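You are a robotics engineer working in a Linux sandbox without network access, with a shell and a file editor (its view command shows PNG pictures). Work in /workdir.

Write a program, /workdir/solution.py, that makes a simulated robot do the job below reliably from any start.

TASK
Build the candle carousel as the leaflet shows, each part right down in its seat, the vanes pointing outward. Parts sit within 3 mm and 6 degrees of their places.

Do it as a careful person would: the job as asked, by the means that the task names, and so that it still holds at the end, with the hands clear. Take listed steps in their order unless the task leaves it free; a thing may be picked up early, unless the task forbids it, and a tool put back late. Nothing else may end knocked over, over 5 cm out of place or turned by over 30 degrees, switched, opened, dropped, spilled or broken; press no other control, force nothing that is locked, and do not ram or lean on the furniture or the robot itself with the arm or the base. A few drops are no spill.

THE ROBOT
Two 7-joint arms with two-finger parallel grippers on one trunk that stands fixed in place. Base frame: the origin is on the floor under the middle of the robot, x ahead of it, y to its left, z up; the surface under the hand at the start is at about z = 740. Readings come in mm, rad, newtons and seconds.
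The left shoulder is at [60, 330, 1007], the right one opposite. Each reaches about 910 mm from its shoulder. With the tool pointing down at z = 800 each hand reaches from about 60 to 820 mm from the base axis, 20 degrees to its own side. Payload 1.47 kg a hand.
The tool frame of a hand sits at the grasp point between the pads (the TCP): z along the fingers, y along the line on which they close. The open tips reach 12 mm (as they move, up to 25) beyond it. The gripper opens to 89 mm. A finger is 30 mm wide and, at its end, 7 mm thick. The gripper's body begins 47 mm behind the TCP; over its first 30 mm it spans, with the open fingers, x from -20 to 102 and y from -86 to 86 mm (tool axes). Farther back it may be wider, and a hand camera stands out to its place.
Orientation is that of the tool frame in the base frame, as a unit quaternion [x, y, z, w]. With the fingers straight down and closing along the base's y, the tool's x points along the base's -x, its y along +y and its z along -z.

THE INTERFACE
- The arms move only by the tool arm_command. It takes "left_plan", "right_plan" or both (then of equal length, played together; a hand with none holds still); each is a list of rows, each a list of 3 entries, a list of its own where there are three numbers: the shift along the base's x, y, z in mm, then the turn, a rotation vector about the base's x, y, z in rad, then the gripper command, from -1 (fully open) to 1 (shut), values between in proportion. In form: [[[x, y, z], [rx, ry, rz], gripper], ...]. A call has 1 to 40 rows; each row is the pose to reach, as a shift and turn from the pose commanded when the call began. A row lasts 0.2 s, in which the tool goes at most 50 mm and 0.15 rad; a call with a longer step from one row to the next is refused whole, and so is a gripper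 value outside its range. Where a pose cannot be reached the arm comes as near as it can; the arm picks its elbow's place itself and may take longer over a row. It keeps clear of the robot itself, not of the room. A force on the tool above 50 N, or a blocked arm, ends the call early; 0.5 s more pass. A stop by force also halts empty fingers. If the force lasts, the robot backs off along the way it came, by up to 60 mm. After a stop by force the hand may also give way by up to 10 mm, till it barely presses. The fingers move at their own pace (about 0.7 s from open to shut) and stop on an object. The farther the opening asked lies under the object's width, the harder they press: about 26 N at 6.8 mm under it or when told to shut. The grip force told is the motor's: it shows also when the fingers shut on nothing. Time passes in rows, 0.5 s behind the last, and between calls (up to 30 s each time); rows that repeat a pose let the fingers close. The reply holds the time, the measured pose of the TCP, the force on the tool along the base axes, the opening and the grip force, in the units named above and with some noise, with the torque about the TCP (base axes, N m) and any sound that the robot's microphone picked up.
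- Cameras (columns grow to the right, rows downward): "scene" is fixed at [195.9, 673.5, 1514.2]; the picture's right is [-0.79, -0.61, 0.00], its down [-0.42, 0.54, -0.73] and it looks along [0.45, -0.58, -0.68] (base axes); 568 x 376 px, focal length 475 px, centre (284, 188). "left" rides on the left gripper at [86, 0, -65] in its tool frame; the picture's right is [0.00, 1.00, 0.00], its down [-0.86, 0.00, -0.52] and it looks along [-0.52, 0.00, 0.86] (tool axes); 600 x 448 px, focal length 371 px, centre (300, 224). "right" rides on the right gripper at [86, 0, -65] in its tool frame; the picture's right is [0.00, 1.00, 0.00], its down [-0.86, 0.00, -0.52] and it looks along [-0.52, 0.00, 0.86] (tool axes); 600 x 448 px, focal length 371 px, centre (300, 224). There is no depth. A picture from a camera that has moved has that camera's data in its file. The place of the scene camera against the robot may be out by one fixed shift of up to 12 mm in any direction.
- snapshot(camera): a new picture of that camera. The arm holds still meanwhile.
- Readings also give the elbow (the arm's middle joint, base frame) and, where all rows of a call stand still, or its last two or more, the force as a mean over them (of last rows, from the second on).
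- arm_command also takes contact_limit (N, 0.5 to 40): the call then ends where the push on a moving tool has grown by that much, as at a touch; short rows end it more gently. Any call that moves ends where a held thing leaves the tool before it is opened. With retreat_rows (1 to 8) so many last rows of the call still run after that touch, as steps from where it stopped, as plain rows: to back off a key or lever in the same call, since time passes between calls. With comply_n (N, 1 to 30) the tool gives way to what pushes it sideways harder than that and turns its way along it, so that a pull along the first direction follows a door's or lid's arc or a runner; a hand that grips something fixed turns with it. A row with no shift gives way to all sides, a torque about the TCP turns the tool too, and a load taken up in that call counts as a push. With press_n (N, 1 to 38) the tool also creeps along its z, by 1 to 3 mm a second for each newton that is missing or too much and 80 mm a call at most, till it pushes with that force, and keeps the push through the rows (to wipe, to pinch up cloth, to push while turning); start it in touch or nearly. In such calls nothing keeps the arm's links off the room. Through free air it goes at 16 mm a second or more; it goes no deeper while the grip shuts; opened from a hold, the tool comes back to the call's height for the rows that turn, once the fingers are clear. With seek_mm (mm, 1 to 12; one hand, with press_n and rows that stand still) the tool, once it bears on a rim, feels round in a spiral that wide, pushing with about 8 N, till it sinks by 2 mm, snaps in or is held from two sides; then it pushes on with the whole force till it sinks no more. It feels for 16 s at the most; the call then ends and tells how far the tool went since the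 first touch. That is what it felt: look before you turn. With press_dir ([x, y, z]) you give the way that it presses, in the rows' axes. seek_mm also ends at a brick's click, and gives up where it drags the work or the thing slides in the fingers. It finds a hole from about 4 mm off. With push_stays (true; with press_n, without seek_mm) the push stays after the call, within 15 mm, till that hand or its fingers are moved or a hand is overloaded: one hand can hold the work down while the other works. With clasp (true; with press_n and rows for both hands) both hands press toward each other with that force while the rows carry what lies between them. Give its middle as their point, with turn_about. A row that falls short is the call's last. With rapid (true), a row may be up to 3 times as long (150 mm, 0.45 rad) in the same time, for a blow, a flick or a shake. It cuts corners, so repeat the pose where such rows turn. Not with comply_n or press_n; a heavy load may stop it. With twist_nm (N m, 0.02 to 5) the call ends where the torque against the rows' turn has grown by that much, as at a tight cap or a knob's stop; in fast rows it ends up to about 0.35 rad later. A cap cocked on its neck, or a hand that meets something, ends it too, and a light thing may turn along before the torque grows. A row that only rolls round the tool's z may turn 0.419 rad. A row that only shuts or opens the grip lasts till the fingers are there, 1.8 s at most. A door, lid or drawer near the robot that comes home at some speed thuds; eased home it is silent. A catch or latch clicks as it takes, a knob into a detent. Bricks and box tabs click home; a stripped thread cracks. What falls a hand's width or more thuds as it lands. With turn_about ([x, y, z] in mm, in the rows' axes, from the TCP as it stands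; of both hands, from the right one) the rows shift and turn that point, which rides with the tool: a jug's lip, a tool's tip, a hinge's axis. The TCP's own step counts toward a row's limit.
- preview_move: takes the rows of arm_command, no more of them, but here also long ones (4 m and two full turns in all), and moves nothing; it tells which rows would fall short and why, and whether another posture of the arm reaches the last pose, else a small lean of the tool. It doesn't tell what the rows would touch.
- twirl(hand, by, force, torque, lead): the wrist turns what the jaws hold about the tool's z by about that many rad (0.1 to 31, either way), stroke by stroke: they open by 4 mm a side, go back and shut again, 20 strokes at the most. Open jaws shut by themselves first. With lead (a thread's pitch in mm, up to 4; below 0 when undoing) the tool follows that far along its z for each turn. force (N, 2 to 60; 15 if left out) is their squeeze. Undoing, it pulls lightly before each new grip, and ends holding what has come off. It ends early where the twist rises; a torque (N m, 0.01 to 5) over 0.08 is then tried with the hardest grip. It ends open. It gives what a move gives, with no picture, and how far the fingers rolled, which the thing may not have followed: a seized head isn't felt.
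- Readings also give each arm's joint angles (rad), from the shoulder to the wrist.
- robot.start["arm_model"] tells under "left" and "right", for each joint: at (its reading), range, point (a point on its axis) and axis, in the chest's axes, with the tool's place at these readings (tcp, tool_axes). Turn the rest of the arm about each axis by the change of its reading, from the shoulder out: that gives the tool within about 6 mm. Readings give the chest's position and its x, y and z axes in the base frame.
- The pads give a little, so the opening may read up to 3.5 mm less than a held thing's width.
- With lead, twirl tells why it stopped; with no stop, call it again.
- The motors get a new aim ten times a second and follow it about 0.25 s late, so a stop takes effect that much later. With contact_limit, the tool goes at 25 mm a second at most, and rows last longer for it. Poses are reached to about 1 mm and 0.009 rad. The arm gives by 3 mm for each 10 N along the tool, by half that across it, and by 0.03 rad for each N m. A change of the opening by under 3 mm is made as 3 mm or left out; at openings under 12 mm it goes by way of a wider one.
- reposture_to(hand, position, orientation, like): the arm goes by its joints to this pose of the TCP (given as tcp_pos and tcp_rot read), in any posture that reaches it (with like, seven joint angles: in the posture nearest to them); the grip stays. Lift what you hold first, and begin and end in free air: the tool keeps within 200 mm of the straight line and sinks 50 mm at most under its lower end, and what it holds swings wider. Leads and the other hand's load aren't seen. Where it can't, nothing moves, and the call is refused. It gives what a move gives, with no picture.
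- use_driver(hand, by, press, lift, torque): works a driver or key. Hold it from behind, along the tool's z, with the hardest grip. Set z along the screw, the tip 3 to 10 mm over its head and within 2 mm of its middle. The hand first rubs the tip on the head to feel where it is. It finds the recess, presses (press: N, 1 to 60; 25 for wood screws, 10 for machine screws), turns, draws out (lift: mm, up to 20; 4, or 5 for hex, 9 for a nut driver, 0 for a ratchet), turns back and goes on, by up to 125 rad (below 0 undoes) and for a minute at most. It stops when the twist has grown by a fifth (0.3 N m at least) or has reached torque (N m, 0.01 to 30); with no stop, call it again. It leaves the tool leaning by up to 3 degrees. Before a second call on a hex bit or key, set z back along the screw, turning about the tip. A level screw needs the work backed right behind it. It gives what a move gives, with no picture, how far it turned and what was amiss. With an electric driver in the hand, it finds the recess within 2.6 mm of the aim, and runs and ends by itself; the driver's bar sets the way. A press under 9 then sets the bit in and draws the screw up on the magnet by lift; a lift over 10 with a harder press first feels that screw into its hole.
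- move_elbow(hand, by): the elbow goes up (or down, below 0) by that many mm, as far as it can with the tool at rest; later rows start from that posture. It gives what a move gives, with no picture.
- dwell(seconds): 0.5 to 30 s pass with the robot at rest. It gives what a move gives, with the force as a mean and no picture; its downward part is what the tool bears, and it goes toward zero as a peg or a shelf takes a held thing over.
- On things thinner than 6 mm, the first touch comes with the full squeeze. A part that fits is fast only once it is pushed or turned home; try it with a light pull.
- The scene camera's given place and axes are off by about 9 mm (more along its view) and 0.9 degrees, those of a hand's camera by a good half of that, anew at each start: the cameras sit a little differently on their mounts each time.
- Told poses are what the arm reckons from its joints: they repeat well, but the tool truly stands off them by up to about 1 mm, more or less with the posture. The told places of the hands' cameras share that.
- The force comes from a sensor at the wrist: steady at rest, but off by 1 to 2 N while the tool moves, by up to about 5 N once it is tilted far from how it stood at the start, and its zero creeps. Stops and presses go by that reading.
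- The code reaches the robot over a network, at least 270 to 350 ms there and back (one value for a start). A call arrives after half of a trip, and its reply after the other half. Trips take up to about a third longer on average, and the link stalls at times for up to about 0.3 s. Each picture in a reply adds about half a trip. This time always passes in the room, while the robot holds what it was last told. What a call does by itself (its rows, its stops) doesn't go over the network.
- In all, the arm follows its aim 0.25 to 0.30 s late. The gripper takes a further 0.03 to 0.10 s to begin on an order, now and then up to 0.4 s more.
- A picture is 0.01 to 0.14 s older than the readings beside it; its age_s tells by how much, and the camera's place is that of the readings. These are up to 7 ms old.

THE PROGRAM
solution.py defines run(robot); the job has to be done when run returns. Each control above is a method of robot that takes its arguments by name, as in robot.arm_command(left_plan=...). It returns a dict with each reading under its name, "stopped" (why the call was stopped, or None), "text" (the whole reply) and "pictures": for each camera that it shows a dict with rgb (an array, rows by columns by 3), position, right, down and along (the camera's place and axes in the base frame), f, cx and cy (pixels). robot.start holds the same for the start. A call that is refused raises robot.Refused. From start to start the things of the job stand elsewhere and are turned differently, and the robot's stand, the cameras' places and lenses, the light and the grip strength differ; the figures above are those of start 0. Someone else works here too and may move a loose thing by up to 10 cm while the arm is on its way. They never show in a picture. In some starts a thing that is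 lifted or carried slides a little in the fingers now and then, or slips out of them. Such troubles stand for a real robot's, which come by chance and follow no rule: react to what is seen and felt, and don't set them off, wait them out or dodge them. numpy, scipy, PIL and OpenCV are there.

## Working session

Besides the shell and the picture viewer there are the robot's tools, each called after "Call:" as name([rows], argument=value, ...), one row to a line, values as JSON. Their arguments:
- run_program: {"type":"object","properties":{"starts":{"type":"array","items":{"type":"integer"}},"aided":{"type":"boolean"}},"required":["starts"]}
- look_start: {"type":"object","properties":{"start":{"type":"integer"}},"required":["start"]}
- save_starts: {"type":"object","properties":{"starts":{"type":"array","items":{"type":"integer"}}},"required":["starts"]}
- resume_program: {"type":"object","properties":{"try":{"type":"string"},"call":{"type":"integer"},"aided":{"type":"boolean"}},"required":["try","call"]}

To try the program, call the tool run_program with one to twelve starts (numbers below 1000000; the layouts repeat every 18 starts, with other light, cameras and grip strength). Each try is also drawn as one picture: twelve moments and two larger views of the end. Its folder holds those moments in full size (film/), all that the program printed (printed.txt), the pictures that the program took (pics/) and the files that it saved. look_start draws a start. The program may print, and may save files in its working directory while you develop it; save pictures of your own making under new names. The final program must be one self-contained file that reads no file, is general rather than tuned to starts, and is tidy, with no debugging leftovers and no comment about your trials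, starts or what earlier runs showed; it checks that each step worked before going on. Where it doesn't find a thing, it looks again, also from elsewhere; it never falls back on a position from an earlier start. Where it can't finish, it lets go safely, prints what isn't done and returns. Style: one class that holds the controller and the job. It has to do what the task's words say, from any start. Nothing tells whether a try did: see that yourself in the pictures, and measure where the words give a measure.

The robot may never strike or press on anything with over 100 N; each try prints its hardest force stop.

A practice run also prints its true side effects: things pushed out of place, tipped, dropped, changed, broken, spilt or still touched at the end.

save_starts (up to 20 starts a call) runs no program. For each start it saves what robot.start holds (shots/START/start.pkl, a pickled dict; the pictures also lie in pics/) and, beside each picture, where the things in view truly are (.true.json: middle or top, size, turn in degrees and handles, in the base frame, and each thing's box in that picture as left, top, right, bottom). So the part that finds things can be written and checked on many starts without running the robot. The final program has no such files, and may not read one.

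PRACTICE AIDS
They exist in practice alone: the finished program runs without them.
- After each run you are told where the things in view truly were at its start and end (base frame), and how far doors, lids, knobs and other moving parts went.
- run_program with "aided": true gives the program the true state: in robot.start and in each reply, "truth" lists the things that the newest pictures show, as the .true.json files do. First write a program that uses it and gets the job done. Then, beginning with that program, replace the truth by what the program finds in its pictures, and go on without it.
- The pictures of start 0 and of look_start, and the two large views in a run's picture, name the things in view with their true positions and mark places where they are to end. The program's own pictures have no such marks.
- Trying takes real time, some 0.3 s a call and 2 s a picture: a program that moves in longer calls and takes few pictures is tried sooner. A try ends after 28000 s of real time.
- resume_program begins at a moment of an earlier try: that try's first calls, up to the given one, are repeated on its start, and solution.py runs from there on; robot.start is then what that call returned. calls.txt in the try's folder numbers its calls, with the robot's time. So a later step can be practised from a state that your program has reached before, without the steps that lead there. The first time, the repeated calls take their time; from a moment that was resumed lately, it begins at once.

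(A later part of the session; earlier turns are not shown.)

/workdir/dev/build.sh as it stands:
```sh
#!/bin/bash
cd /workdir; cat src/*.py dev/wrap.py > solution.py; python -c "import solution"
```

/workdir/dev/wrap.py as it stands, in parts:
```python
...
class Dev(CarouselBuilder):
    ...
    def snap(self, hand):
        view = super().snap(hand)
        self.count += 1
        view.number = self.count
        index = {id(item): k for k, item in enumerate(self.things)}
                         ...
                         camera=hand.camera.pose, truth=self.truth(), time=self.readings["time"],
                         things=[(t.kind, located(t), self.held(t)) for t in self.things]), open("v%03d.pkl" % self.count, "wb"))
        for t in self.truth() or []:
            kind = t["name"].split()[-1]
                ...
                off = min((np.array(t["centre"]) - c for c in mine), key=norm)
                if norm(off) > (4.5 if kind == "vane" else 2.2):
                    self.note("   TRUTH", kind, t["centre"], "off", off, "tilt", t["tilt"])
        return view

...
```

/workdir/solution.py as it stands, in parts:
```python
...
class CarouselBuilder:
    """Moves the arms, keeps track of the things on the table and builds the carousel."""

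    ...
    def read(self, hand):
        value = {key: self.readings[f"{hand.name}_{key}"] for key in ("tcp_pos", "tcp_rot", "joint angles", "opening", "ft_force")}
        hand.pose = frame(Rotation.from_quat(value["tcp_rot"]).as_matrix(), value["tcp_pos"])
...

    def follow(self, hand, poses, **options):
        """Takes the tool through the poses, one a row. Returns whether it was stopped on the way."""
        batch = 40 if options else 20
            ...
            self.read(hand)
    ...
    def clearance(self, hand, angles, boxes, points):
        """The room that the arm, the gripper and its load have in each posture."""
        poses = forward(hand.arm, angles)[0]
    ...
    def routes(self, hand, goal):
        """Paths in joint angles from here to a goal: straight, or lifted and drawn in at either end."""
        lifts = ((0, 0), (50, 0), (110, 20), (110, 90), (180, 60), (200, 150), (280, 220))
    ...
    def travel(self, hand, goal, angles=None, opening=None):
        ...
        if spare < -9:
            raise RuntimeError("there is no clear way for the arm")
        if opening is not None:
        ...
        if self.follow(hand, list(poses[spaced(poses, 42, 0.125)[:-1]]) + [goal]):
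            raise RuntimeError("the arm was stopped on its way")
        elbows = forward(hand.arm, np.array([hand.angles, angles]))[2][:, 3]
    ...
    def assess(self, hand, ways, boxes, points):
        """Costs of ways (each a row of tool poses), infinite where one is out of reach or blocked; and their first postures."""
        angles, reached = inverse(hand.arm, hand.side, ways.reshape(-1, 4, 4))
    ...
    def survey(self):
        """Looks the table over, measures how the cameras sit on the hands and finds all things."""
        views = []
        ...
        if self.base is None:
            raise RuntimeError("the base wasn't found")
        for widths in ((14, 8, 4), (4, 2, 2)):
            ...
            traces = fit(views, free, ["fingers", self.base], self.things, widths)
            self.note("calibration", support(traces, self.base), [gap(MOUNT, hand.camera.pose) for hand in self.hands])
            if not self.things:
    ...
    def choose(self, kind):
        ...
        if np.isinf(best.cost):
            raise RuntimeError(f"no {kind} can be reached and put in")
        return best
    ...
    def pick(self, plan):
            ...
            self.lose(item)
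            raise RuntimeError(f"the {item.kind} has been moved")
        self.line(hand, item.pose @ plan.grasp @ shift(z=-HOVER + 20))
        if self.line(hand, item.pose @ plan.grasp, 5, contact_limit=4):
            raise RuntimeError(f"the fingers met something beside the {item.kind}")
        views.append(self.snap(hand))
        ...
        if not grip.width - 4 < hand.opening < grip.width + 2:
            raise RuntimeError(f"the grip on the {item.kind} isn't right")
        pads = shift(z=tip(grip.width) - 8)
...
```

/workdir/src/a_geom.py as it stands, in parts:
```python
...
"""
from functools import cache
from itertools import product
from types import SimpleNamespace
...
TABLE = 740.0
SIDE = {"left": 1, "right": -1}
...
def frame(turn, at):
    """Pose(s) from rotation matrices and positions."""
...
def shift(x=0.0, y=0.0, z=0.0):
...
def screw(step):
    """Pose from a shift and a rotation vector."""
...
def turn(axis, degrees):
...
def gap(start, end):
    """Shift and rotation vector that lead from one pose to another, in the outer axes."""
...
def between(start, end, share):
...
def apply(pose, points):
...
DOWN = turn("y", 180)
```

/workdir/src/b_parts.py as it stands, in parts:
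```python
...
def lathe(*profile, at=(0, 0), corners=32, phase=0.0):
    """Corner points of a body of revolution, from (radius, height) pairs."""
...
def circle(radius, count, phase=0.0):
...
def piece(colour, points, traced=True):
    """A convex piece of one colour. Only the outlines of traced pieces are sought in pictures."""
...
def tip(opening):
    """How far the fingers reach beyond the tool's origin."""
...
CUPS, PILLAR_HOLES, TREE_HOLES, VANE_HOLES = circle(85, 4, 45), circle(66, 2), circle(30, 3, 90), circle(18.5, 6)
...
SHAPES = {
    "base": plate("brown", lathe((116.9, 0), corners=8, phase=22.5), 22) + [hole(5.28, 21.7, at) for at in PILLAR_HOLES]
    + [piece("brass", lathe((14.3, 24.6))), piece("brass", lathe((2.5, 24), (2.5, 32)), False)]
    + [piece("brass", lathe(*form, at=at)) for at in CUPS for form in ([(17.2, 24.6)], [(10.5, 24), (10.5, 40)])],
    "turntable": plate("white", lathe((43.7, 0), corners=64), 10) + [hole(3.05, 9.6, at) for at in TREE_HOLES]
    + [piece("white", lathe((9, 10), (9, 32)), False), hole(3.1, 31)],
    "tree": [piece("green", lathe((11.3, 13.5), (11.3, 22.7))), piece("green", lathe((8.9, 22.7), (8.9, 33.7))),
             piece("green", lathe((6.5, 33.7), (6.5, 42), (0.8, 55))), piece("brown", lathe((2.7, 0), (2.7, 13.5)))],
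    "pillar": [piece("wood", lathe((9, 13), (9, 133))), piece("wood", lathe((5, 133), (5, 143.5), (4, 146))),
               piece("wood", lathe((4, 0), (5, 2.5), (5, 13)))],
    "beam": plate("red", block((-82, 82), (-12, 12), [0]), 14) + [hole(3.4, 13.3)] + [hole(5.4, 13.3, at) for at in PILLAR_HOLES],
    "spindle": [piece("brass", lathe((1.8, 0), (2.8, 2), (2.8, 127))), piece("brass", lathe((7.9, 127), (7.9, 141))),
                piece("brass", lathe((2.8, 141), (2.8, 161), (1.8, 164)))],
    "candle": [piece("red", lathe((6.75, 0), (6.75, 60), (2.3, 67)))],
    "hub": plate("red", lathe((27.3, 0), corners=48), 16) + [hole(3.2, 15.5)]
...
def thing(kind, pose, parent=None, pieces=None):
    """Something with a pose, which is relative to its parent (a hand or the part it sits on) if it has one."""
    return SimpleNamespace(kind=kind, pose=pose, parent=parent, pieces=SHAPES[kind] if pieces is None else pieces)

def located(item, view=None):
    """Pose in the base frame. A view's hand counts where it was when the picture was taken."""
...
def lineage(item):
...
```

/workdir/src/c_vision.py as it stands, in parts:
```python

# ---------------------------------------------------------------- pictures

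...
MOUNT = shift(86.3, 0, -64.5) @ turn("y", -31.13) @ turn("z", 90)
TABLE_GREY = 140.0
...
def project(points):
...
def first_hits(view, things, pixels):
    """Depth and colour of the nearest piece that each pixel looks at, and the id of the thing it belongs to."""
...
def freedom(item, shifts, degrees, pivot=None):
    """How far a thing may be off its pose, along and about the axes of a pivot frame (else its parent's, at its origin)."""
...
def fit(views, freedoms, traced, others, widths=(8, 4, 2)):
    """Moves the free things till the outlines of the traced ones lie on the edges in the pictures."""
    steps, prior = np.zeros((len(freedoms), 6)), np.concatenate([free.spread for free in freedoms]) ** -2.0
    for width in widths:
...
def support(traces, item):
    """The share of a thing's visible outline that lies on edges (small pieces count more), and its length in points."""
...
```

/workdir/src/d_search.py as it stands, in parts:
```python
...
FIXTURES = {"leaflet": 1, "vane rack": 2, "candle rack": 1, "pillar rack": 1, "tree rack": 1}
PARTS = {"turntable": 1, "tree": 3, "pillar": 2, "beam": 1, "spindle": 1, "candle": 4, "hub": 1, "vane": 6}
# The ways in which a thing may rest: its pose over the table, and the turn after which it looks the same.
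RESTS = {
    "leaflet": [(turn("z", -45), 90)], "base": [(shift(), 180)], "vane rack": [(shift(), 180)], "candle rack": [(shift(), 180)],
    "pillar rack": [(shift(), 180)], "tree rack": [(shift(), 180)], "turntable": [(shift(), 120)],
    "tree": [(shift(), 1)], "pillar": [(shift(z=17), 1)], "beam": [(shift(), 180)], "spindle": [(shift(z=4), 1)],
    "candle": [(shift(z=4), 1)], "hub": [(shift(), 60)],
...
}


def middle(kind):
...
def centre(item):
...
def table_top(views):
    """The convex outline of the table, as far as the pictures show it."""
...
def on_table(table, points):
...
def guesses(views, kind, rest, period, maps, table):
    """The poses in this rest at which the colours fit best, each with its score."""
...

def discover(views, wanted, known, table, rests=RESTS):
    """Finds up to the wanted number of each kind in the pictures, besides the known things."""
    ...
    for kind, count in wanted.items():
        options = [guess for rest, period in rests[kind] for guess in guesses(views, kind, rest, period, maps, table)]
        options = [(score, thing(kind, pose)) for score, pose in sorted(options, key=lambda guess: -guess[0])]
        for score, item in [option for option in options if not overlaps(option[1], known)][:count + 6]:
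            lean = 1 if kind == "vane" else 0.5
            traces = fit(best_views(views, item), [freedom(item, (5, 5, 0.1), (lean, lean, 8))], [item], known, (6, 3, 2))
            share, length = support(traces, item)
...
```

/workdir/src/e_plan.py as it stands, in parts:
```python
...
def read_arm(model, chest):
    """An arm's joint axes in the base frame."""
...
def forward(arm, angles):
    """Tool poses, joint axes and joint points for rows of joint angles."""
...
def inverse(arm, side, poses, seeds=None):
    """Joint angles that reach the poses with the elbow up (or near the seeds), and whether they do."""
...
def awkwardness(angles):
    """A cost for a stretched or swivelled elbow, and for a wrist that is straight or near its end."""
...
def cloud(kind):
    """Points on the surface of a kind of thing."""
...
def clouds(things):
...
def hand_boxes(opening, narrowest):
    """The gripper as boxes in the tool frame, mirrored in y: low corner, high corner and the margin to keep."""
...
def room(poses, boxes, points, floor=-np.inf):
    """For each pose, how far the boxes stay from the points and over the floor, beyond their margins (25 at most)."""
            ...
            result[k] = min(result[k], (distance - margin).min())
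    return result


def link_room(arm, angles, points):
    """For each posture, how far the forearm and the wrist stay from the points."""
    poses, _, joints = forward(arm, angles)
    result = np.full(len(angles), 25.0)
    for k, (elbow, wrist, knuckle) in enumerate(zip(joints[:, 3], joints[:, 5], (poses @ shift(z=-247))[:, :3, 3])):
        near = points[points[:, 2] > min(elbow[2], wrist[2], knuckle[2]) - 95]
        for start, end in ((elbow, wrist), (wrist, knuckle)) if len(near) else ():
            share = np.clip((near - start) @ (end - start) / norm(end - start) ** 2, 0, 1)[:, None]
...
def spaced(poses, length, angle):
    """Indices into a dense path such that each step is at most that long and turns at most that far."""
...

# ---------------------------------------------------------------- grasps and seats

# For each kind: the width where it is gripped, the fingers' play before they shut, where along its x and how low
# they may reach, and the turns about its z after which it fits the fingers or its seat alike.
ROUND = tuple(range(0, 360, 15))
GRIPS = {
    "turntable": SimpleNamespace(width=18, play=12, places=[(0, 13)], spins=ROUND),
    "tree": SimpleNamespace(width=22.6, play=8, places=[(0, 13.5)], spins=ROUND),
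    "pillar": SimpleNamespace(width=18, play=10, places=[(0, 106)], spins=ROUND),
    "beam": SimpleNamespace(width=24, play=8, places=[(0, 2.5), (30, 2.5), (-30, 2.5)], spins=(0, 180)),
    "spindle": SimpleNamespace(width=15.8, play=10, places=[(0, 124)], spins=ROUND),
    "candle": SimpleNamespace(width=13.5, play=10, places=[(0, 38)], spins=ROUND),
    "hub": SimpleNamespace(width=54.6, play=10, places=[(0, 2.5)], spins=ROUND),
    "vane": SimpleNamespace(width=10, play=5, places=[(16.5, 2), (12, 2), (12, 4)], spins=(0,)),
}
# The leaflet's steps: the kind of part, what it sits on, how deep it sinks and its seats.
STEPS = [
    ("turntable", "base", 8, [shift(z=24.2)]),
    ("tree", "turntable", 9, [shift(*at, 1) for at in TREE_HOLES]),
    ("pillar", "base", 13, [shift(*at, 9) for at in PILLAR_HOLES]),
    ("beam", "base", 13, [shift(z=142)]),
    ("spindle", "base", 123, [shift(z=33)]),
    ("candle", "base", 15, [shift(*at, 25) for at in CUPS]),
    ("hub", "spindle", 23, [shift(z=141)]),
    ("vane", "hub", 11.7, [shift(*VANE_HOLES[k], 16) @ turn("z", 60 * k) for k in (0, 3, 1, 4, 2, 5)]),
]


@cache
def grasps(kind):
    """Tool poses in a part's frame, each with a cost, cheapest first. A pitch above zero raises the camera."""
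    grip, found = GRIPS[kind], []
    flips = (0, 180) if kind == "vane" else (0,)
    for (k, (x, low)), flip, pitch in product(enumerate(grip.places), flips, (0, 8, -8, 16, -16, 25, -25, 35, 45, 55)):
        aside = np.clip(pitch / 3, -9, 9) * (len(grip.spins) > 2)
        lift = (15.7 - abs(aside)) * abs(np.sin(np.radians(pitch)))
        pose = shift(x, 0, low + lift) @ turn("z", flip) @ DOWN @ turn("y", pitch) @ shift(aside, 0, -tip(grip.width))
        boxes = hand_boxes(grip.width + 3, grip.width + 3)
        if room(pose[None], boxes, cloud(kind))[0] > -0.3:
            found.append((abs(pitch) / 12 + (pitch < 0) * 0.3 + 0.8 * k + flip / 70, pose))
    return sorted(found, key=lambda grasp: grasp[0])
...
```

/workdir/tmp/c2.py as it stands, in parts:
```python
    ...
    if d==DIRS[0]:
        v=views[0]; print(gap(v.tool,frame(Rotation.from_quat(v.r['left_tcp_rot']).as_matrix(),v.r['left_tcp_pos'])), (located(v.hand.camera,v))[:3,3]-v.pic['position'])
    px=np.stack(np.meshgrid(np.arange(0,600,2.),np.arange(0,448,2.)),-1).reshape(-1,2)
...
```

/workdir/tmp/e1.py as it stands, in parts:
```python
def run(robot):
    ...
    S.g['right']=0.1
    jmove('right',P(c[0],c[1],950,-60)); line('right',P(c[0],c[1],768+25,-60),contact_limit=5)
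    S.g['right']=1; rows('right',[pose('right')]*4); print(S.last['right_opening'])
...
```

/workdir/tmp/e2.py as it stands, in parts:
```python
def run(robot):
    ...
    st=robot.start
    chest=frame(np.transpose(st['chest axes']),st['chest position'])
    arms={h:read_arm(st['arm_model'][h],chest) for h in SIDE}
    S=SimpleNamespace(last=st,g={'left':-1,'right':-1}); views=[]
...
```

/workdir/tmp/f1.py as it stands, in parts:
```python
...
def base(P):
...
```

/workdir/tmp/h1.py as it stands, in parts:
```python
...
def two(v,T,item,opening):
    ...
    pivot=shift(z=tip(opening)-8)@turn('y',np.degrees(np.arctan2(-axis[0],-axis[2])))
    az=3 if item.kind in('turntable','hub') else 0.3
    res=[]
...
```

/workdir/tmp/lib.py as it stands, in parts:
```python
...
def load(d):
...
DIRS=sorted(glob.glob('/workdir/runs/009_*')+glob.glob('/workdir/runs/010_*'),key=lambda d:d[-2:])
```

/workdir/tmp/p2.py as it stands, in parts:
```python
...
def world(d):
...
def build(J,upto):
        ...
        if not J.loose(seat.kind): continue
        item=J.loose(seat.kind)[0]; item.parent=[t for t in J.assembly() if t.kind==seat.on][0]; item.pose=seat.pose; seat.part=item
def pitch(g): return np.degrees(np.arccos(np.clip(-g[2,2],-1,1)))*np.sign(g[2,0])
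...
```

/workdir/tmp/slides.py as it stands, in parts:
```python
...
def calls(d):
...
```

```bash
cd /workdir; cat runs/012_*/log.txt | grep travel | awk '{print ($6<0?"neg":"ok")}' | sort | uniq -c; cat runs/012_*/log.txt | grep travel | awk '$6<0' | cut -c1-120 | head; for d in runs/012_*; do echo $d $(grep -c repostured $d/log.txt) $(awk '/PLAN/{f=1} f&&/repostured/' $d/log.txt | wc -l) $(grep -c refused $d/log.txt) $(grep astray $d/log.txt | grep -c None) $(grep missing $d/log.txt | cut -d' ' -f2,5- | tr '\n' ' '); done; grep -h astray runs/012_*/log.txt | grep None | head -5; python - <<'EOF'
import json,glob
for s in range(18):
    th={}
    for f in glob.glob(f'shots/{s}/pics/*.true.json'):
        for t in json.load(open(f))['things']: th[(t['name'],tuple(t['centre']))]=t
    print(s,[(n.split()[-1][:4],int(c[0]),int(c[1]))+((int(t['yaw']),) if 'vane'==n.split()[-1] else ()) for (n,c),t in th.items() if n.split()[-1]=='base' or c[0]>760 and n!='leaflet' and c[2]<770])
EOF
```

```text
      2 neg
    387 ok
247/349 p35 c103 travel left -1.50 elbow 50 [-0.29  0.08  0.4   0.02 -0.27 -0.07  0.15]
193/276 p30 c85 travel left -0.30 elbow 9 [-0.08  0.    0.09 -0.   -0.05  0.    0.03]
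runs/012_start1 4 0 0 0 p18 {} {}
runs/012_start17 13 9 1 3 p18 {} {}
runs/012_start2 4 0 0 0 p18 {} {}
runs/012_start4 4 1 0 0 p18 {} {}
runs/012_start5 9 5 0 0 p18 {} {}
runs/012_start6 4 1 0 0 p18 {} {}
runs/012_start8 4 0 0 0 p18 {} {}
runs/012_start9 8 4 0 0 p18 {} {}
300/422 p45 c137 astray left [ 0.26 -1.28  3.65  0.03 -0.4  -0.31] None
691/1042 p97 c327 astray right [-0.25  1.27  3.22  0.19 -0.07  0.03] None
759/1156 p105 c359 astray left [-2.25  2.11 28.58  0.04 -0.21  0.04] None
0 [('base', 667, -84), ('hub', 807, 260)]
1 [('base', 598, -71), ('tree', 828, 202)]
2 [('base', 479, 16)]
3 [('base', 614, -33), ('tree', 766, 126), ('tree', 868, 346), ('hub', 811, 248)]
4 [('base', 566, 64)]
5 [('base', 556, 6), ('tree', 795, 308), ('hub', 774, 77)]
6 [('base', 569, 4), ('beam', 784, 72)]
7 [('base', 632, 35), ('turn', 816, 420)]
8 [('base', 552, 100)]
9 [('base', 450, -7)]
10 [('base', 655, -35), ('tree', 853, 271)]
11 [('base', 507, 27)]
12 [('base', 508, 80), ('tree', 770, 347)]
13 [('base', 660, -35), ('beam', 804, 328)]
14 [('base', 460, 72)]
15 [('base', 627, -8), ('tree', 790, 197)]
16 [('base', 658, 17), ('tree', 812, 286)]
17 [('base', 533, -20)]
```

```bash
cd /workdir; grep -A3 -B4 -E "refused|28.58" runs/012_start17/log.txt | cut -c1-330; cd tmp; python - <<'EOF'
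from slides import *
C=calls('/workdir/runs/012_start17')
for n,name,r in C:
    if n in(358,359,360): print(n,name,r['left_tcp_pos'],r['left_joint angles'],r['text'][:420].replace('\n',' | '))
for d in DIRS:
    F,M=pickle.load(open('w%s.pkl'%d[-2:],'rb'))
    print(int(d[-2:])%18,[(int(p[0,3]),int(p[1,3]),int(np.degrees(np.arctan2(p[1,0],p[0,0])))) for k,p in F if k=='vane' and p[2,3]<756],[(k,int(p[0,3]),int(p[1,3])) for k,p in F if k in('tree','hub','beam','turntable') and p[0,3]>815])
EOF
```

```text
745/1139 p105 c356 SEATED vane (0.94 94) [-1.08 -2.24 -0.41  2.21 -2.32 -0.13]
745/1142 p105 c356 PLAN vane left 5.80 pitch -8
752/1148 p105 c357 travel right 10.00 elbow 69 [ 0.44 -0.04 -0.3   0.   -0.18  0.01  0.2 ]
754/1150 p105 c358 repostured [-0.03  0.    0.02 -0.    0.01  0.   -0.01]
759/1156 p105 c359 astray left [-2.25  2.11 28.58  0.04 -0.21  0.04] None
759/1156 p105 c359 travel left 10.00 elbow 125 [-0.91  0.14  1.12 -0.05 -0.45  0.41  0.22]
759/1156 p105 c360 refused it found no way there; nothing moved
759/1157 p106 c361 refit vane 0.90 118 [-2.32  0.59 -0.09 -1.89  1.93 -1.81]
764/1162 p107 c364 refit vane 0.89 222 [ 0.49 -0.22 -0.63  0.9   0.04  0.51]
766/1164 p107 c365 gripped vane 10.00 [-0.5  0.1  0.2] [ 0.07 -0.34  0.51  0.36 -0.82 -0.13]
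358 reposture_to [339.7, 459.8, 1090.0] [-0.443, -0.574, 0.005, 2.211, 0.003, 1.501, -1.834] time: 753.7 | left_tcp_pos: [339.7, 459.8, 1090.0] | left_tcp_rot: [0.766, -0.643, 0.001, -0.001] | left_ft_force: [0.0, -0.3, -0.2] | left_moment: [0.04, 0.0, -0.01] | left_opening: 60.8 | left_grip_force: 0.0 | left_joint angles: [-0.443, -0.574, 0.005, 2.211, 0.003, 1.501, -1.834] | left_elbow: [-44.0, 279.9, 1281.0] | right_tcp_pos: [340.2, -460.1, 1090.0] | right_tcp_rot: [0.766, 0.643, -0.001, -0.001] | right_ft_force: [0.1, 0.2, -0
359 arm_command [303.0, -126.2, 862.7] [0.59, 0.628, 0.922, 1.829, -1.101, 1.489, 0.913] time: 758.9 | left_tcp_pos: [303.0, -126.2, 862.7] | left_tcp_rot: [0.82, -0.462, 0.175, -0.288] | left_ft_force: [-0.2, 0.2, 0.3] | left_moment: [-0.03, 0.02, -0.05] | left_opening: 14.8 | left_grip_force: 0.1 | left_joint angles: [0.59, 0.628, 0.922, 1.829, -1.101, 1.489, 0.913] | left_elbow: [201.0, 185.1, 1224.9] | left hand out of reach, approached as far as the arm can: row 19 (row 19: the arm would meet the other arm; short by 
0 [(474, -67, -163)] []
1 [(736, -297, -93)] [('tree', 828, 200)]
2 [(370, -271, -106)] []
3 [(442, -135, -92), (516, -197, -3), (525, -347, 8)] [('tree', 869, 345)]
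4 [(696, -217, -32), (325, -80, -80)] []
5 [(463, -321, -115)] []
6 [(852, -276, -88)] []
7 [(745, -332, 90)] [('turntable', 815, 419)]
8 [(778, -222, 78)] []
9 [(666, -311, -14)] []
10 [(542, -269, 66), (427, -380, 78), (542, -440, 97), (678, -431, 31)] [('tree', 852, 270)]
13 [(416, -438, 111), (403, -168, 27)] []
15 [(387, -154, -86)] []
16 [(520, -234, 60), (470, -94, 107)] []
17 [(369, -394, 124), (418, -275, 0), (372, -109, 115)] []
```

```bash
cd /workdir; python - <<'EOF'
def sub(p,*pairs):
    s=open(p).read()
    for a,b in pairs:
        assert a in s,(p,a)
        s=s.replace(a,b)
    open(p,'w').write(s)
sub('src/b_parts.py',
('''    "tree": [piece("green", lathe((11.3, 13.5), (11.3, 22.7))), piece("green", lathe((8.9, 22.7), (8.9, 33.7))),
             piece("green", lathe((6.5, 33.7), (6.5, 42), (0.8, 55))), piece("brown", lathe((2.7, 0), (2.7, 13.5)))],
''','''    "tree": [piece("green", lathe((11.35, 13.5), (11.35, 23.4))), piece("green", lathe((9.1, 23.4), (9.1, 34.8))),
             piece("green", lathe((6.55, 34.8), (6.55, 42.4), (0.8, 55.5))), piece("brown", lathe((1.9, 0), (2.7, 0.8), (2.7, 13.5)))],
'''),
('''               piece("wood", lathe((4, 0), (5, 2.5), (5, 13)))],
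''','''               piece("wood", lathe((4, 0), (5, 2.5), (5, 13)))]
    + [piece("red", lathe((9.05, z - 1.6), (9.05, z + 1.6))) for z in (26.8, 34.8, 110.7, 118.7)],
'''),
('lathe((6.75, 0), (6.75, 60), (2.3, 67))','lathe((5.65, 0), (6.75, 1.1), (6.75, 60), (2.3, 67))'))
sub('src/d_search.py',
('''# The ways in which a thing may rest: its pose over the table, and the turn after which it looks the same.
''','''
def vane_rest(height, pitch, roll):
    return shift(z=height) @ turn("y", pitch) @ turn("x", roll), 360


# The ways in which a thing may rest: its pose over the table, and the turn after which it looks the same.
'''),
('''    "vane": [(shift(z=22.6) @ turn("y", 4), 360), (shift(z=11.7) @ turn("y", 7.7) @ turn("x", -38.9), 360),
             (shift(z=12.3) @ turn("y", 9.5) @ turn("x", -30), 360)],
}
''','''    "vane": [vane_rest(22.6, 4, 0), vane_rest(11.7, 7.7, -38.9), vane_rest(12.3, 9.5, -30)],
}
FALLEN = {
    "tree": [(shift(z=15.5) @ turn("y", 100.6), 360), (shift(z=11.35) @ turn("y", 90), 360)],
    "pillar": [(shift(z=9) @ turn("y", 90), 180)], "spindle": [(shift(z=2.7) @ turn("y", 87.7), 360)],
    "candle": [(shift(z=6.75) @ turn("y", 90), 360)],
    "vane": [vane_rest(8.8, 0, -60.8), vane_rest(5.5, -6.9, -81.9), vane_rest(5.7, -8.3, 90), vane_rest(11.3, 0, 131.2),
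             vane_rest(16, 5.6, 147), vane_rest(12.3, 0, 166.6)],
}
'''),
('''def discover(views, wanted, known, table, rests=RESTS):''','''def discover(views, wanted, known, table, fallen=False):'''),
('''        options = [guess for rest, period in rests[kind] for guess in guesses(views, kind, rest, period, maps, table)]
''','''        rests = RESTS[kind] + FALLEN.get(kind, []) * fallen
        options = [guess for rest, period in rests for guess in guesses(views, kind, rest, period, maps, table)]
'''),
('''[:count + 6]:
            lean = 1 if kind == "vane" else 0.5
''','''[:count + 4 + 2 * len(rests)]:
            lean = 1 if kind == "vane" else 0.05
'''),('freedom(item, (5, 5, 0.1), (lean','freedom(item, (5, 5, 0.05), (lean'))

s=open('src/e_plan.py').read()
head=s[:s.index('# ---------------------------------------------------------------- grasps and seats')]
head=head.replace('''    return result


def link_room''','''    return result


@cache
def part_boxes(kind):
    bounds = [(part.points.min(0), part.points.max(0), abs(part.points[:, 1]).max()) for part in SHAPES[kind] if not part.flat]
    return np.array([(low[0], 0, low[2], high[0], half, high[2], 2) for low, high, half in bounds])


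def link_room''')
tail='''# ---------------------------------------------------------------- grasps and seats

def gripping(width, play, places, spins, zone=None):
    """How a kind of part is gripped: its width there, the fingers' play before they shut, where along its x and how low
    they may reach, the turns about its z after which it fits alike, and the stretch of its length to hold if it lies."""
    return SimpleNamespace(width=width, play=play, places=places, spins=spins, zone=zone)


ROUND = tuple(range(0, 360, 15))
GRIPS = {
    "turntable": gripping(18, 12, [(0, 13)], ROUND),
    "tree": gripping(22.6, 8, [(0, 13.5)], ROUND, (14, 23)),
    "pillar": gripping(18, 10, [(0, 106)], ROUND, (85, 132)),
    "beam": gripping(24, 8, [(0, 2.5), (30, 2.5), (-30, 2.5)], (0, 180)),
    "spindle": gripping(15.8, 10, [(0, 126.5)], ROUND, (127, 141)),
    "candle": gripping(13.5, 10, [(0, 38)], ROUND, (28, 60)),
    "hub": gripping(54.6, 10, [(0, 2.5)], ROUND),
    "vane": gripping(10, 5, [(16.5, 2), (12, 2), (12, 4)], (0,), (6, 30)),
}
# The leaflet's steps: the kind of part, what it sits on, how high over its seat it meets a rim, and its seats.
STEPS = [
    ("turntable", "base", (8,), [shift(z=24.2)]),
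    ("tree", "turntable", (9,), [shift(*at, 1) for at in TREE_HOLES]),
    ("pillar", "base", (13,), [shift(*at, 9) for at in PILLAR_HOLES]),
    ("beam", "base", (13,), [shift(z=142)]),
    ("spindle", "beam", (123, 23.2), [shift(z=-109)]),
    ("candle", "base", (15.5,), [shift(*at, 24.5) for at in CUPS]),
    ("hub", "spindle", (23,), [shift(z=141)]),
    ("vane", "hub", (11.7,), [shift(*VANE_HOLES[k], 16) @ turn("z", 60 * k) for k in (0, 3, 1, 4, 2, 5)]),
]
# How far the seated parts that carry others may be off, in mm and degrees.
PLAY = {"turntable": ((0.25, 0.25, 0), (0, 0, 4)), "beam": ((0.3, 0.3, 0), (0, 0, 0.2)), "hub": ((0.4, 0.4, 0.1), (1.5, 1.5, 5))}
# Where a part is tried round a hole, in mm: first along the camera's line of sight, where pictures tell least.
FEELING = [(0, 0), (1, 0), (-1, 0), (0, 1), (0, -1), (2, 0.5), (-2, -0.5), (-1.6, 1.3), (1.6, -1.3), (3.2, 0), (-3.2, 0),
           (0.5, 2.1), (-0.5, -2.1)]
# Where a hand stops to look the table over, as x, y, yaw and pitch on its own side.
STATIONS = [
    [(600, 130, 10, 0), (600, 400, 40, 0), (640, 420, 180, 31), (430, 420, 180, 31), (450, 150, 170, 31), (640, 150, 170, 31)],
    [(400, 280, 180, 20), (540, 540, 190, 31), (690, 290, 180, 40), (550, 280, 180, 31), (600, 20, 150, 35)]]
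HOVER, LIFT, RETREAT = 80, 50, 70
TALLEST = TABLE + 205


def grasp(cost, pose, width, play, spins, fit_for_seat=True):
    """A tool pose in a part's frame. The spins are turns about the part's z that give grasps as good."""
    return SimpleNamespace(cost=cost, pose=pose, width=width, play=play, spins=spins, fit_for_seat=fit_for_seat)


@cache
def square_grasps(kind):
    """Grasps from a part's top with the pads flat on it, cheapest first. A pitch above zero raises the camera."""
    grip, found = GRIPS[kind], []
    flips = (0, 180) if kind == "vane" else (0,)
    for (k, (x, low)), flip, pitch in product(enumerate(grip.places), flips, (0, 8, -8, 16, -16, 25, -25, 35, 45, 55)):
        aside = np.clip(pitch / 3, -9, 9) * (grip.spins == ROUND)
        lift = (15.7 - abs(aside)) * abs(np.sin(np.radians(pitch)))
        pose = shift(x, 0, low + lift) @ turn("z", flip) @ DOWN @ turn("y", pitch) @ shift(aside, 0, -tip(grip.width))
        if room(pose[None], hand_boxes(grip.width + 3, grip.width + 3), cloud(kind))[0] > -0.3:
            found.append(grasp(abs(pitch) / 12 + (pitch < 0) * 0.3 + 0.8 * k + flip / 70, pose, grip.width, grip.play, grip.spins))
    return sorted(found, key=lambda option: option.cost)


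def straddling_grasps(item):
    """Grasps across a lying part that stop just short of what it lies on. A vane is so held by its stem's corners."""
    grip, vane, found = GRIPS[item.kind], item.kind == "vane", []
    axis, width = item.pose[:3, 0 if vane else 2], 15 if vane else grip.width
    across = np.cross((0, 0, 1), axis) / norm(axis[:2])
    zone = apply(item.pose @ shift(z=5.75 * vane), np.zeros((1, 3))) + np.outer(np.arange(*grip.zone), axis)
    floor, boxes = clouds([item])[:, 2].min(), hand_boxes(width + 8, width)
    anchors, leans = (zone[0] + np.outer((8, 12, 16), axis), (0, 15, -15, 28, -28)) if vane else (zone[[4, -5, -1]], (0,))
    for anchor, lean, flip, pitch in product(anchors, leans, (0, 180), (0, 15, -15, 25, -25, 35, -35, 45)):
        pose = frame(np.c_[axis, across, np.cross(axis, across)], anchor) @ turn("x", lean) @ turn("z", flip) @ DOWN
        pose = pose @ turn("y", pitch) @ shift(z=-tip(width) - 20)
        pose = pose @ shift(z=min((room(pose[None], boxes[:1], zone[:0], floor + 0.8)[0]) / -pose[2, 2], 26))
        local = apply(inv(pose), zone)
        contact = np.sum((abs(local[:, 0]) < 14) & (local[:, 2] < tip(width) - 1.5))
        if contact >= 5 and room(pose[None], hand_boxes(width + 3, width + 3), clouds([item]), floor)[0] > -0.3:
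            cost = abs(pitch) / 25 + abs(lean) / 12 + max(14 - contact, 0) / 4
            found.append(grasp(cost, inv(item.pose) @ pose, width, 8, (0,), not vane))
    return sorted(found, key=lambda option: option.cost)


def grasps(item):
    """All grasps that come at a loose part from above."""
    lying = GRIPS[item.kind].zone and item.pose[2, 2] < 0.9
    return square_grasps(item.kind) * bool(item.pose[2, 2] > 0.6) + (straddling_grasps(item) if lying else [])


def hover_height(seat):
    return seat.rims[0] + (20 if seat.kind == "spindle" else 40)


def upright(pose):
    """The pose turned to stand upright, with its heading kept."""
    return shift(*pose[:3, 3]) @ turn("z", np.degrees(np.arctan2(pose[1, 0], pose[0, 0])))
'''
open('src/e_plan.py','w').write(head+tail)
sub('src/c_vision.py',('''np.concatenate([free.spread for free in freedoms]) ** -2.0''','''np.concatenate([free.spread + 1e-6 for free in freedoms]) ** -2.0'''))
EOF
cat > src/f_job.py <<'EOF'


# ---------------------------------------------------------------- the job

class CarouselBuilder:
    """Moves the arms, keeps track of the things on the table and builds the carousel."""

    def __init__(self, robot):
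        self.robot, self.readings = robot, robot.start
        chest = frame(np.transpose(robot.start["chest axes"]), robot.start["chest position"])
        self.hands = [self.make_hand(name, chest) for name in SIDE]
        self.things, self.table, self.base, self.last_seen = [], None, None, None
        self.floor, self.drawn_in = TALLEST, False
        self.seats = [SimpleNamespace(kind=kind, on=on, rims=rims, pose=pose, part=None)
                      for kind, on, rims, poses in STEPS for pose in poses]

    def make_hand(self, name, chest):
        hand = thing("hand", None, pieces=[])
        hand.name, hand.side, hand.arm = name, SIDE[name], read_arm(self.robot.start["arm_model"][name], chest)
        hand.camera, hand.white = thing("camera", MOUNT, hand, []), None
        hand.grip, hand.parked, hand.way_out, hand.load, hand.plan = -1.0, False, None, None, None
        self.read(hand)
        hand.aim = hand.pose
        return hand

    def note(self, *words):
        pass

    # ------------------------------------------------------------ moving

    def read(self, hand):
        position, orientation, angles, hand.opening = (
            self.readings[f"{hand.name}_{key}"] for key in ("tcp_pos", "tcp_rot", "joint angles", "opening"))
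        hand.pose, hand.angles = frame(Rotation.from_quat(orientation).as_matrix(), position), np.array(angles)

    def check_load(self, hand):
        if hand.load and hand.opening < min(hand.plan.grasp.width, GRIPS[hand.load.kind].width) - 4.5:
            item, hand.load = hand.load, None
            self.lose(item)
            raise RuntimeError(f"the {item.kind} slipped out of the fingers")

    def follow(self, hand, poses, **options):
        """Takes the tool through the poses, one a row. Returns whether it was stopped on the way."""
        batch = 40 if options else 20
        for first in range(0, len(poses), batch):
            rows = np.array(poses[first:first + batch])
            plan = [[step[:3].tolist(), step[3:].tolist(), hand.grip] for step in gap(hand.aim, rows)]
            self.readings = self.robot.arm_command(**{hand.name + "_plan": plan}, **options)
            self.read(hand)
            lag, stopped = gap(rows[-1], hand.pose), self.readings["stopped"]
            astray = stopped or norm(lag[:3]) > 5 or norm(lag[3:]) > 0.03
            hand.aim = hand.pose if astray else between(rows[-1], hand.pose, 0.25)
            if astray and "as was asked" not in str(stopped):
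                self.note("astray", hand.name, lag, stopped or self.readings["text"][-250:])
            self.check_load(hand)
            if astray:
                return True
        return False

    def line(self, hand, goal, step=30.0, **options):
        way = gap(hand.aim, goal)
        count = int(max(norm(way[:3]) / step, norm(way[3:]) / 0.1)) + 1
        return self.follow(hand, [between(hand.aim, goal, (k + 1) / count) for k in range(count)], **options)

    def set_grip(self, hand, opening):
        hand.grip = float(np.clip(1 - opening / 44.5, -1, 1))
        self.follow(hand, [hand.aim])

    def back_out(self, hand):
        """Leaves a tight spot the way that was planned for it."""
        goal, hand.way_out = hand.way_out, None
        if goal is not None:
            self.line(hand, goal, 10)

    def obstacles(self, *ignored):
        ignored += tuple(hand.load for hand in self.hands)
        return clouds([item for item in self.things if not any(item is other for other in ignored)])

    def clearance(self, hand, angles, boxes, points):
        """The room that the arm, the gripper and its load have in each posture."""
        poses = forward(hand.arm, angles)[0]
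        result = np.minimum(room(poses, boxes, points, self.floor), link_room(hand.arm, angles, points))
        if hand.load:
            result = np.minimum(result, room(poses @ hand.load.pose, part_boxes(hand.load.kind), points, self.floor))
        return result

    def routes(self, hand, goal):
        """Paths in joint angles from here to a goal: straight, or lifted and drawn in at either end."""
        lifts = ((0, 0), (50, 0), (110, 20), (110, 90), (180, 60), (200, 150), (280, 220))
        ends = []
        for pose, angles in ((hand.pose, hand.angles), (forward(hand.arm, goal[None])[0][0], goal)):
            inward = hand.arm.points[0, :2] - pose[:2, 3]
            poses = np.array([shift(*inward / norm(inward) * pull, up) @ pose for up, pull in lifts[1:]])
            raised, reached = inverse(hand.arm, hand.side, poses, np.tile(angles, (len(poses), 1)))
            ends.append([(0, angles)] + [(sum(lift), q) for lift, q, ok in zip(lifts[1:], raised, reached) if ok])
        for (_, first), (_, second) in sorted(product(*ends), key=lambda pair: pair[0][0] + pair[1][0]):
            corners = [hand.angles, first, second, goal]
            yield np.vstack([np.linspace(a, b, int(abs(b - a).max() / 0.004) + 2) for a, b in zip(corners, corners[1:])])

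    def route(self, hand, angles, opening):
        """Tool poses along the shortest path to a posture that keeps clear of all known things."""
        boxes, points = hand_boxes(max(hand.opening, opening), min(hand.opening, opening)), self.obstacles()
        at_ends = self.clearance(hand, np.array([hand.angles, angles]), boxes, points)
        most, best = -9, None
        for path in self.routes(hand, angles):
            poses = forward(hand.arm, path)[0]
            checks = spaced(poses, 14, 0.1)
            away = norm(poses[checks, None, :3, 3] - poses[[0, -1], :3, 3], axis=2)
            needed = np.minimum((at_ends - 1 + away / 8).min(1), 15)
            spare = (self.clearance(hand, path[checks], boxes, points) - needed).min()
            if spare > most:
                most, best = spare, poses
            if spare >= 0:
                break
        if best is None:
            raise RuntimeError("there is no clear way for the arm")
        return list(best[spaced(best, 42, 0.125)])

    def go(self, hand, goal, angles=None, opening=None):
        """Goes to a pose through free air, and changes to the planned posture if the arm ends in another."""
        if angles is None:
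            angles = inverse(hand.arm, hand.side, goal[None])[0][0]
        poses = self.route(hand, angles, opening or hand.opening)[:-1] + [goal]
        if opening:
            hand.grip = float(np.clip(1 - opening / 44.5, -1, 1))
        hand.parked = False
        if self.follow(hand, poses):
            if self.readings["stopped"]:
                raise RuntimeError("the arm was stopped on its way")
            self.follow(hand, self.route(hand, angles, hand.opening)[:-1] + [goal])
        elbows = forward(hand.arm, np.array([hand.angles, angles]))[2][:, 3]
        miss = norm(gap(goal, hand.pose)[:3])
        if miss < 60 and (miss > 3 or norm(elbows[0] - elbows[1]) > 60 or abs(hand.angles - angles).max() > 0.9):
            self.note("reposture", hand.name, miss, norm(elbows[0] - elbows[1]), hand.angles - angles)
            with suppress(self.robot.Refused):
                self.readings = self.robot.reposture_to(hand=hand.name, position=goal[:3, 3].tolist(), like=angles.tolist(),
                                                        orientation=Rotation.from_matrix(goal[:3, :3]).as_quat().tolist())
                self.read(hand)
                hand.aim = between(goal, hand.pose, 0.5)
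                self.check_load(hand)
        if norm(gap(goal, hand.pose)[:3]) > 8:
            raise RuntimeError("the arm fell short of its goal")

    def park(self, hand):
        if not hand.parked:
            self.go(hand, shift(340, 460 * hand.side, 1090) @ turn("z", 100 * hand.side) @ DOWN)
            hand.parked = True

    def travel(self, hand, goal, angles=None, opening=None):
        """Goes to a pose with the other arm out of the way."""
        for other in self.hands:
            if other is not hand:
                self.park(other)
        self.go(hand, goal, angles, opening)

    def assess(self, hand, ways, boxes, points, slack=0.0):
        """Costs of ways (each a row of tool poses), infinite where one is out of reach or blocked; and their first postures."""
        wrists = (ways @ shift(z=-247))[..., :3, 3]
        shoulders = np.array([other.arm.points[0, :2] for other in self.hands])
        usable = ((hand.side * ways[..., 1, 3] > -240) & (wrists[..., 0] > 175) & (wrists[..., 2] > TABLE + 70)
                  & (norm(wrists[..., None, :2] - shoulders, axis=-1).min(-1) > 195)).all(1)
        angles = np.zeros(ways.shape[:2] + (7,))
        if usable.any():
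            solved, reached = inverse(hand.arm, hand.side, ways[usable].reshape(-1, 4, 4))
            angles[usable] = solved.reshape(-1, ways.shape[1], 7)
            usable[usable] = reached.reshape(-1, ways.shape[1]).all(1)
        usable &= np.ptp(angles, axis=1).max(1) < 1.0
        costs = np.where(usable, awkwardness(angles).max(1), np.inf)
        for k in np.flatnonzero(usable):
            free = room(ways[k], boxes, points).min() if room(ways[k], boxes, points[:0], self.floor).min() > -slack else -np.inf
            free = min(free, link_room(hand.arm, angles[k], points).min()) if free > -slack else free
            costs[k] += max(8 - free, 0) ** 2 / 16 if free > -slack else np.inf
        return costs, angles[:, 0]

    # ------------------------------------------------------------ looking

    def snap(self, hand):
        picture = self.robot.snapshot(camera=hand.name)["pictures"][hand.name]
        rgb = picture["rgb"].astype(np.float32)
        if hand.white is None:
            hand.white = np.median(rgb[(rgb.min(2) > 70) & (np.ptp(rgb, axis=2) < 0.17 * rgb.max(2))], 0)
        axes = Rotation.from_matrix(np.c_[picture["right"], picture["down"], picture["along"]]).as_matrix()
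        return SimpleNamespace(hand=hand, tool=frame(axes @ MOUNT[:3, :3].T, hand.pose[:3, 3]), layers={},
                               image=cv2.GaussianBlur(rgb, (0, 0), 0.6) * (TABLE_GREY / hand.white),
                               fingers=thing("fingers", np.eye(4), hand, fingers(hand.opening)))

    def view_from(self, hand, poses, opening=None):
        """Takes a picture from the best of some tool poses. Returns a list, which is empty if none of them will do."""
        points = self.obstacles()
        costs, angles = self.assess(hand, poses[:, None], hand_boxes(max(hand.opening, opening or 0) + 20, 0), points)
        if hand.load:
            costs[room(poses @ hand.load.pose, part_boxes(hand.load.kind), points, self.floor) < 15] = np.inf
        best = np.argmin(costs + 0.5 * norm(angles - hand.angles, axis=1))
        if np.isinf(costs[best]):
            return []
        self.travel(hand, poses[best], angles[best], opening)
        return [self.snap(hand)]

    def look_at(self, hand, point, distance, spins, opening=None, pitches=(-15, 0, 20, 40)):
        back = shift(*-distance * np.array([-0.42, 0, 0.91]) - MOUNT[:3, 3])
        poses = [shift(*point) @ turn("z", spin) @ DOWN @ turn("y", pitch) @ back for spin in spins for pitch in pitches]
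        return self.view_from(hand, np.array(poses), opening)

    def look_around(self, hand, point, distance, openings=(None,) * 3, **options):
        """Pictures of a point from three sides."""
        bearing = np.degrees(np.arctan2(*(point - hand.arm.points[0])[1::-1]))
        return [view for spin, opening in zip((260, 150, 50), openings) for view in self.look_at(
            hand, point, distance, bearing + hand.side * spin + np.array([-25, 0, 25]), opening, **options)]

    def sweep(self, hand, stations):
        return [view for x, y, yaw, pitch in stations for view in self.view_from(hand, np.array(
            [shift(x - back, y * hand.side, 1065) @ turn("z", yaw * hand.side) @ DOWN @ turn("y", pitch) for back in (0, 30)]), 89)]

    def survey(self):
        """Looks the table over, measures how the cameras sit on the hands and finds all things."""
        views = []
        for stations in STATIONS:
            for hand in self.hands:
                own = self.sweep(hand, stations)
                fit(own, [freedom(hand.camera, 8, 1)], ["fingers"], [], (40, 20, 8))
                views += own
            self.table = table_top(views)
            found = guesses(views, "base", shift(), 90, {}, self.table)
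            if found:
                break
        else:
            raise RuntimeError("the base wasn't found")
        self.base = thing("base", found[0][1])
        for hand in self.hands[::-1]:
            views += self.look_around(hand, self.base.pose[:3, 3] + (0, 0, 22), 320, (12, 34, 18))
        self.calibrate(views, (14, 8, 4))
        self.things = discover(views, {"base": 1}, [], self.table)
        if not self.things:
            raise RuntimeError("the base wasn't found")
        self.base = self.things[0]
        self.complete(views)
        self.calibrate(views, (4, 2, 2))
        if self.missing(PARTS | FIXTURES):
            self.complete(views + [view for hand in self.hands for view in self.sweep(hand, STATIONS[1])])
        self.floor = TABLE

    def calibrate(self, views, widths):
        free = [freedom(hand.camera, 8, 1) for hand in self.hands] + [freedom(self.base, (10, 10, 0), (0, 0, 5))]
        traces = fit(views, free, ["fingers", self.base], self.things, widths)
        self.note("calibration", support(traces, self.base), [gap(MOUNT, hand.camera.pose) for hand in self.hands])

    def missing(self, counts):
        lacking = {kind: count - sum(item.kind == kind for item in self.things) for kind, count in counts.items()}
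        return {kind: count for kind, count in lacking.items() if count > 0}

    def complete(self, views):
        for counts in (PARTS, FIXTURES):
            self.things += discover(views, self.missing(counts), self.things, self.table)
        self.note("missing", self.missing(PARTS | FIXTURES))

    def lose(self, item):
        self.things = [other for other in self.things if other is not item]
        self.last_seen = np.r_[centre(item)[:2], TABLE + 10]

    def search(self):
        """Looks for the parts whose places aren't known: first where one was last seen, then all over the table."""
        views = []
        for stations in (None, *STATIONS):
            if stations:
                views += [view for hand in self.hands for view in self.sweep(hand, stations)]
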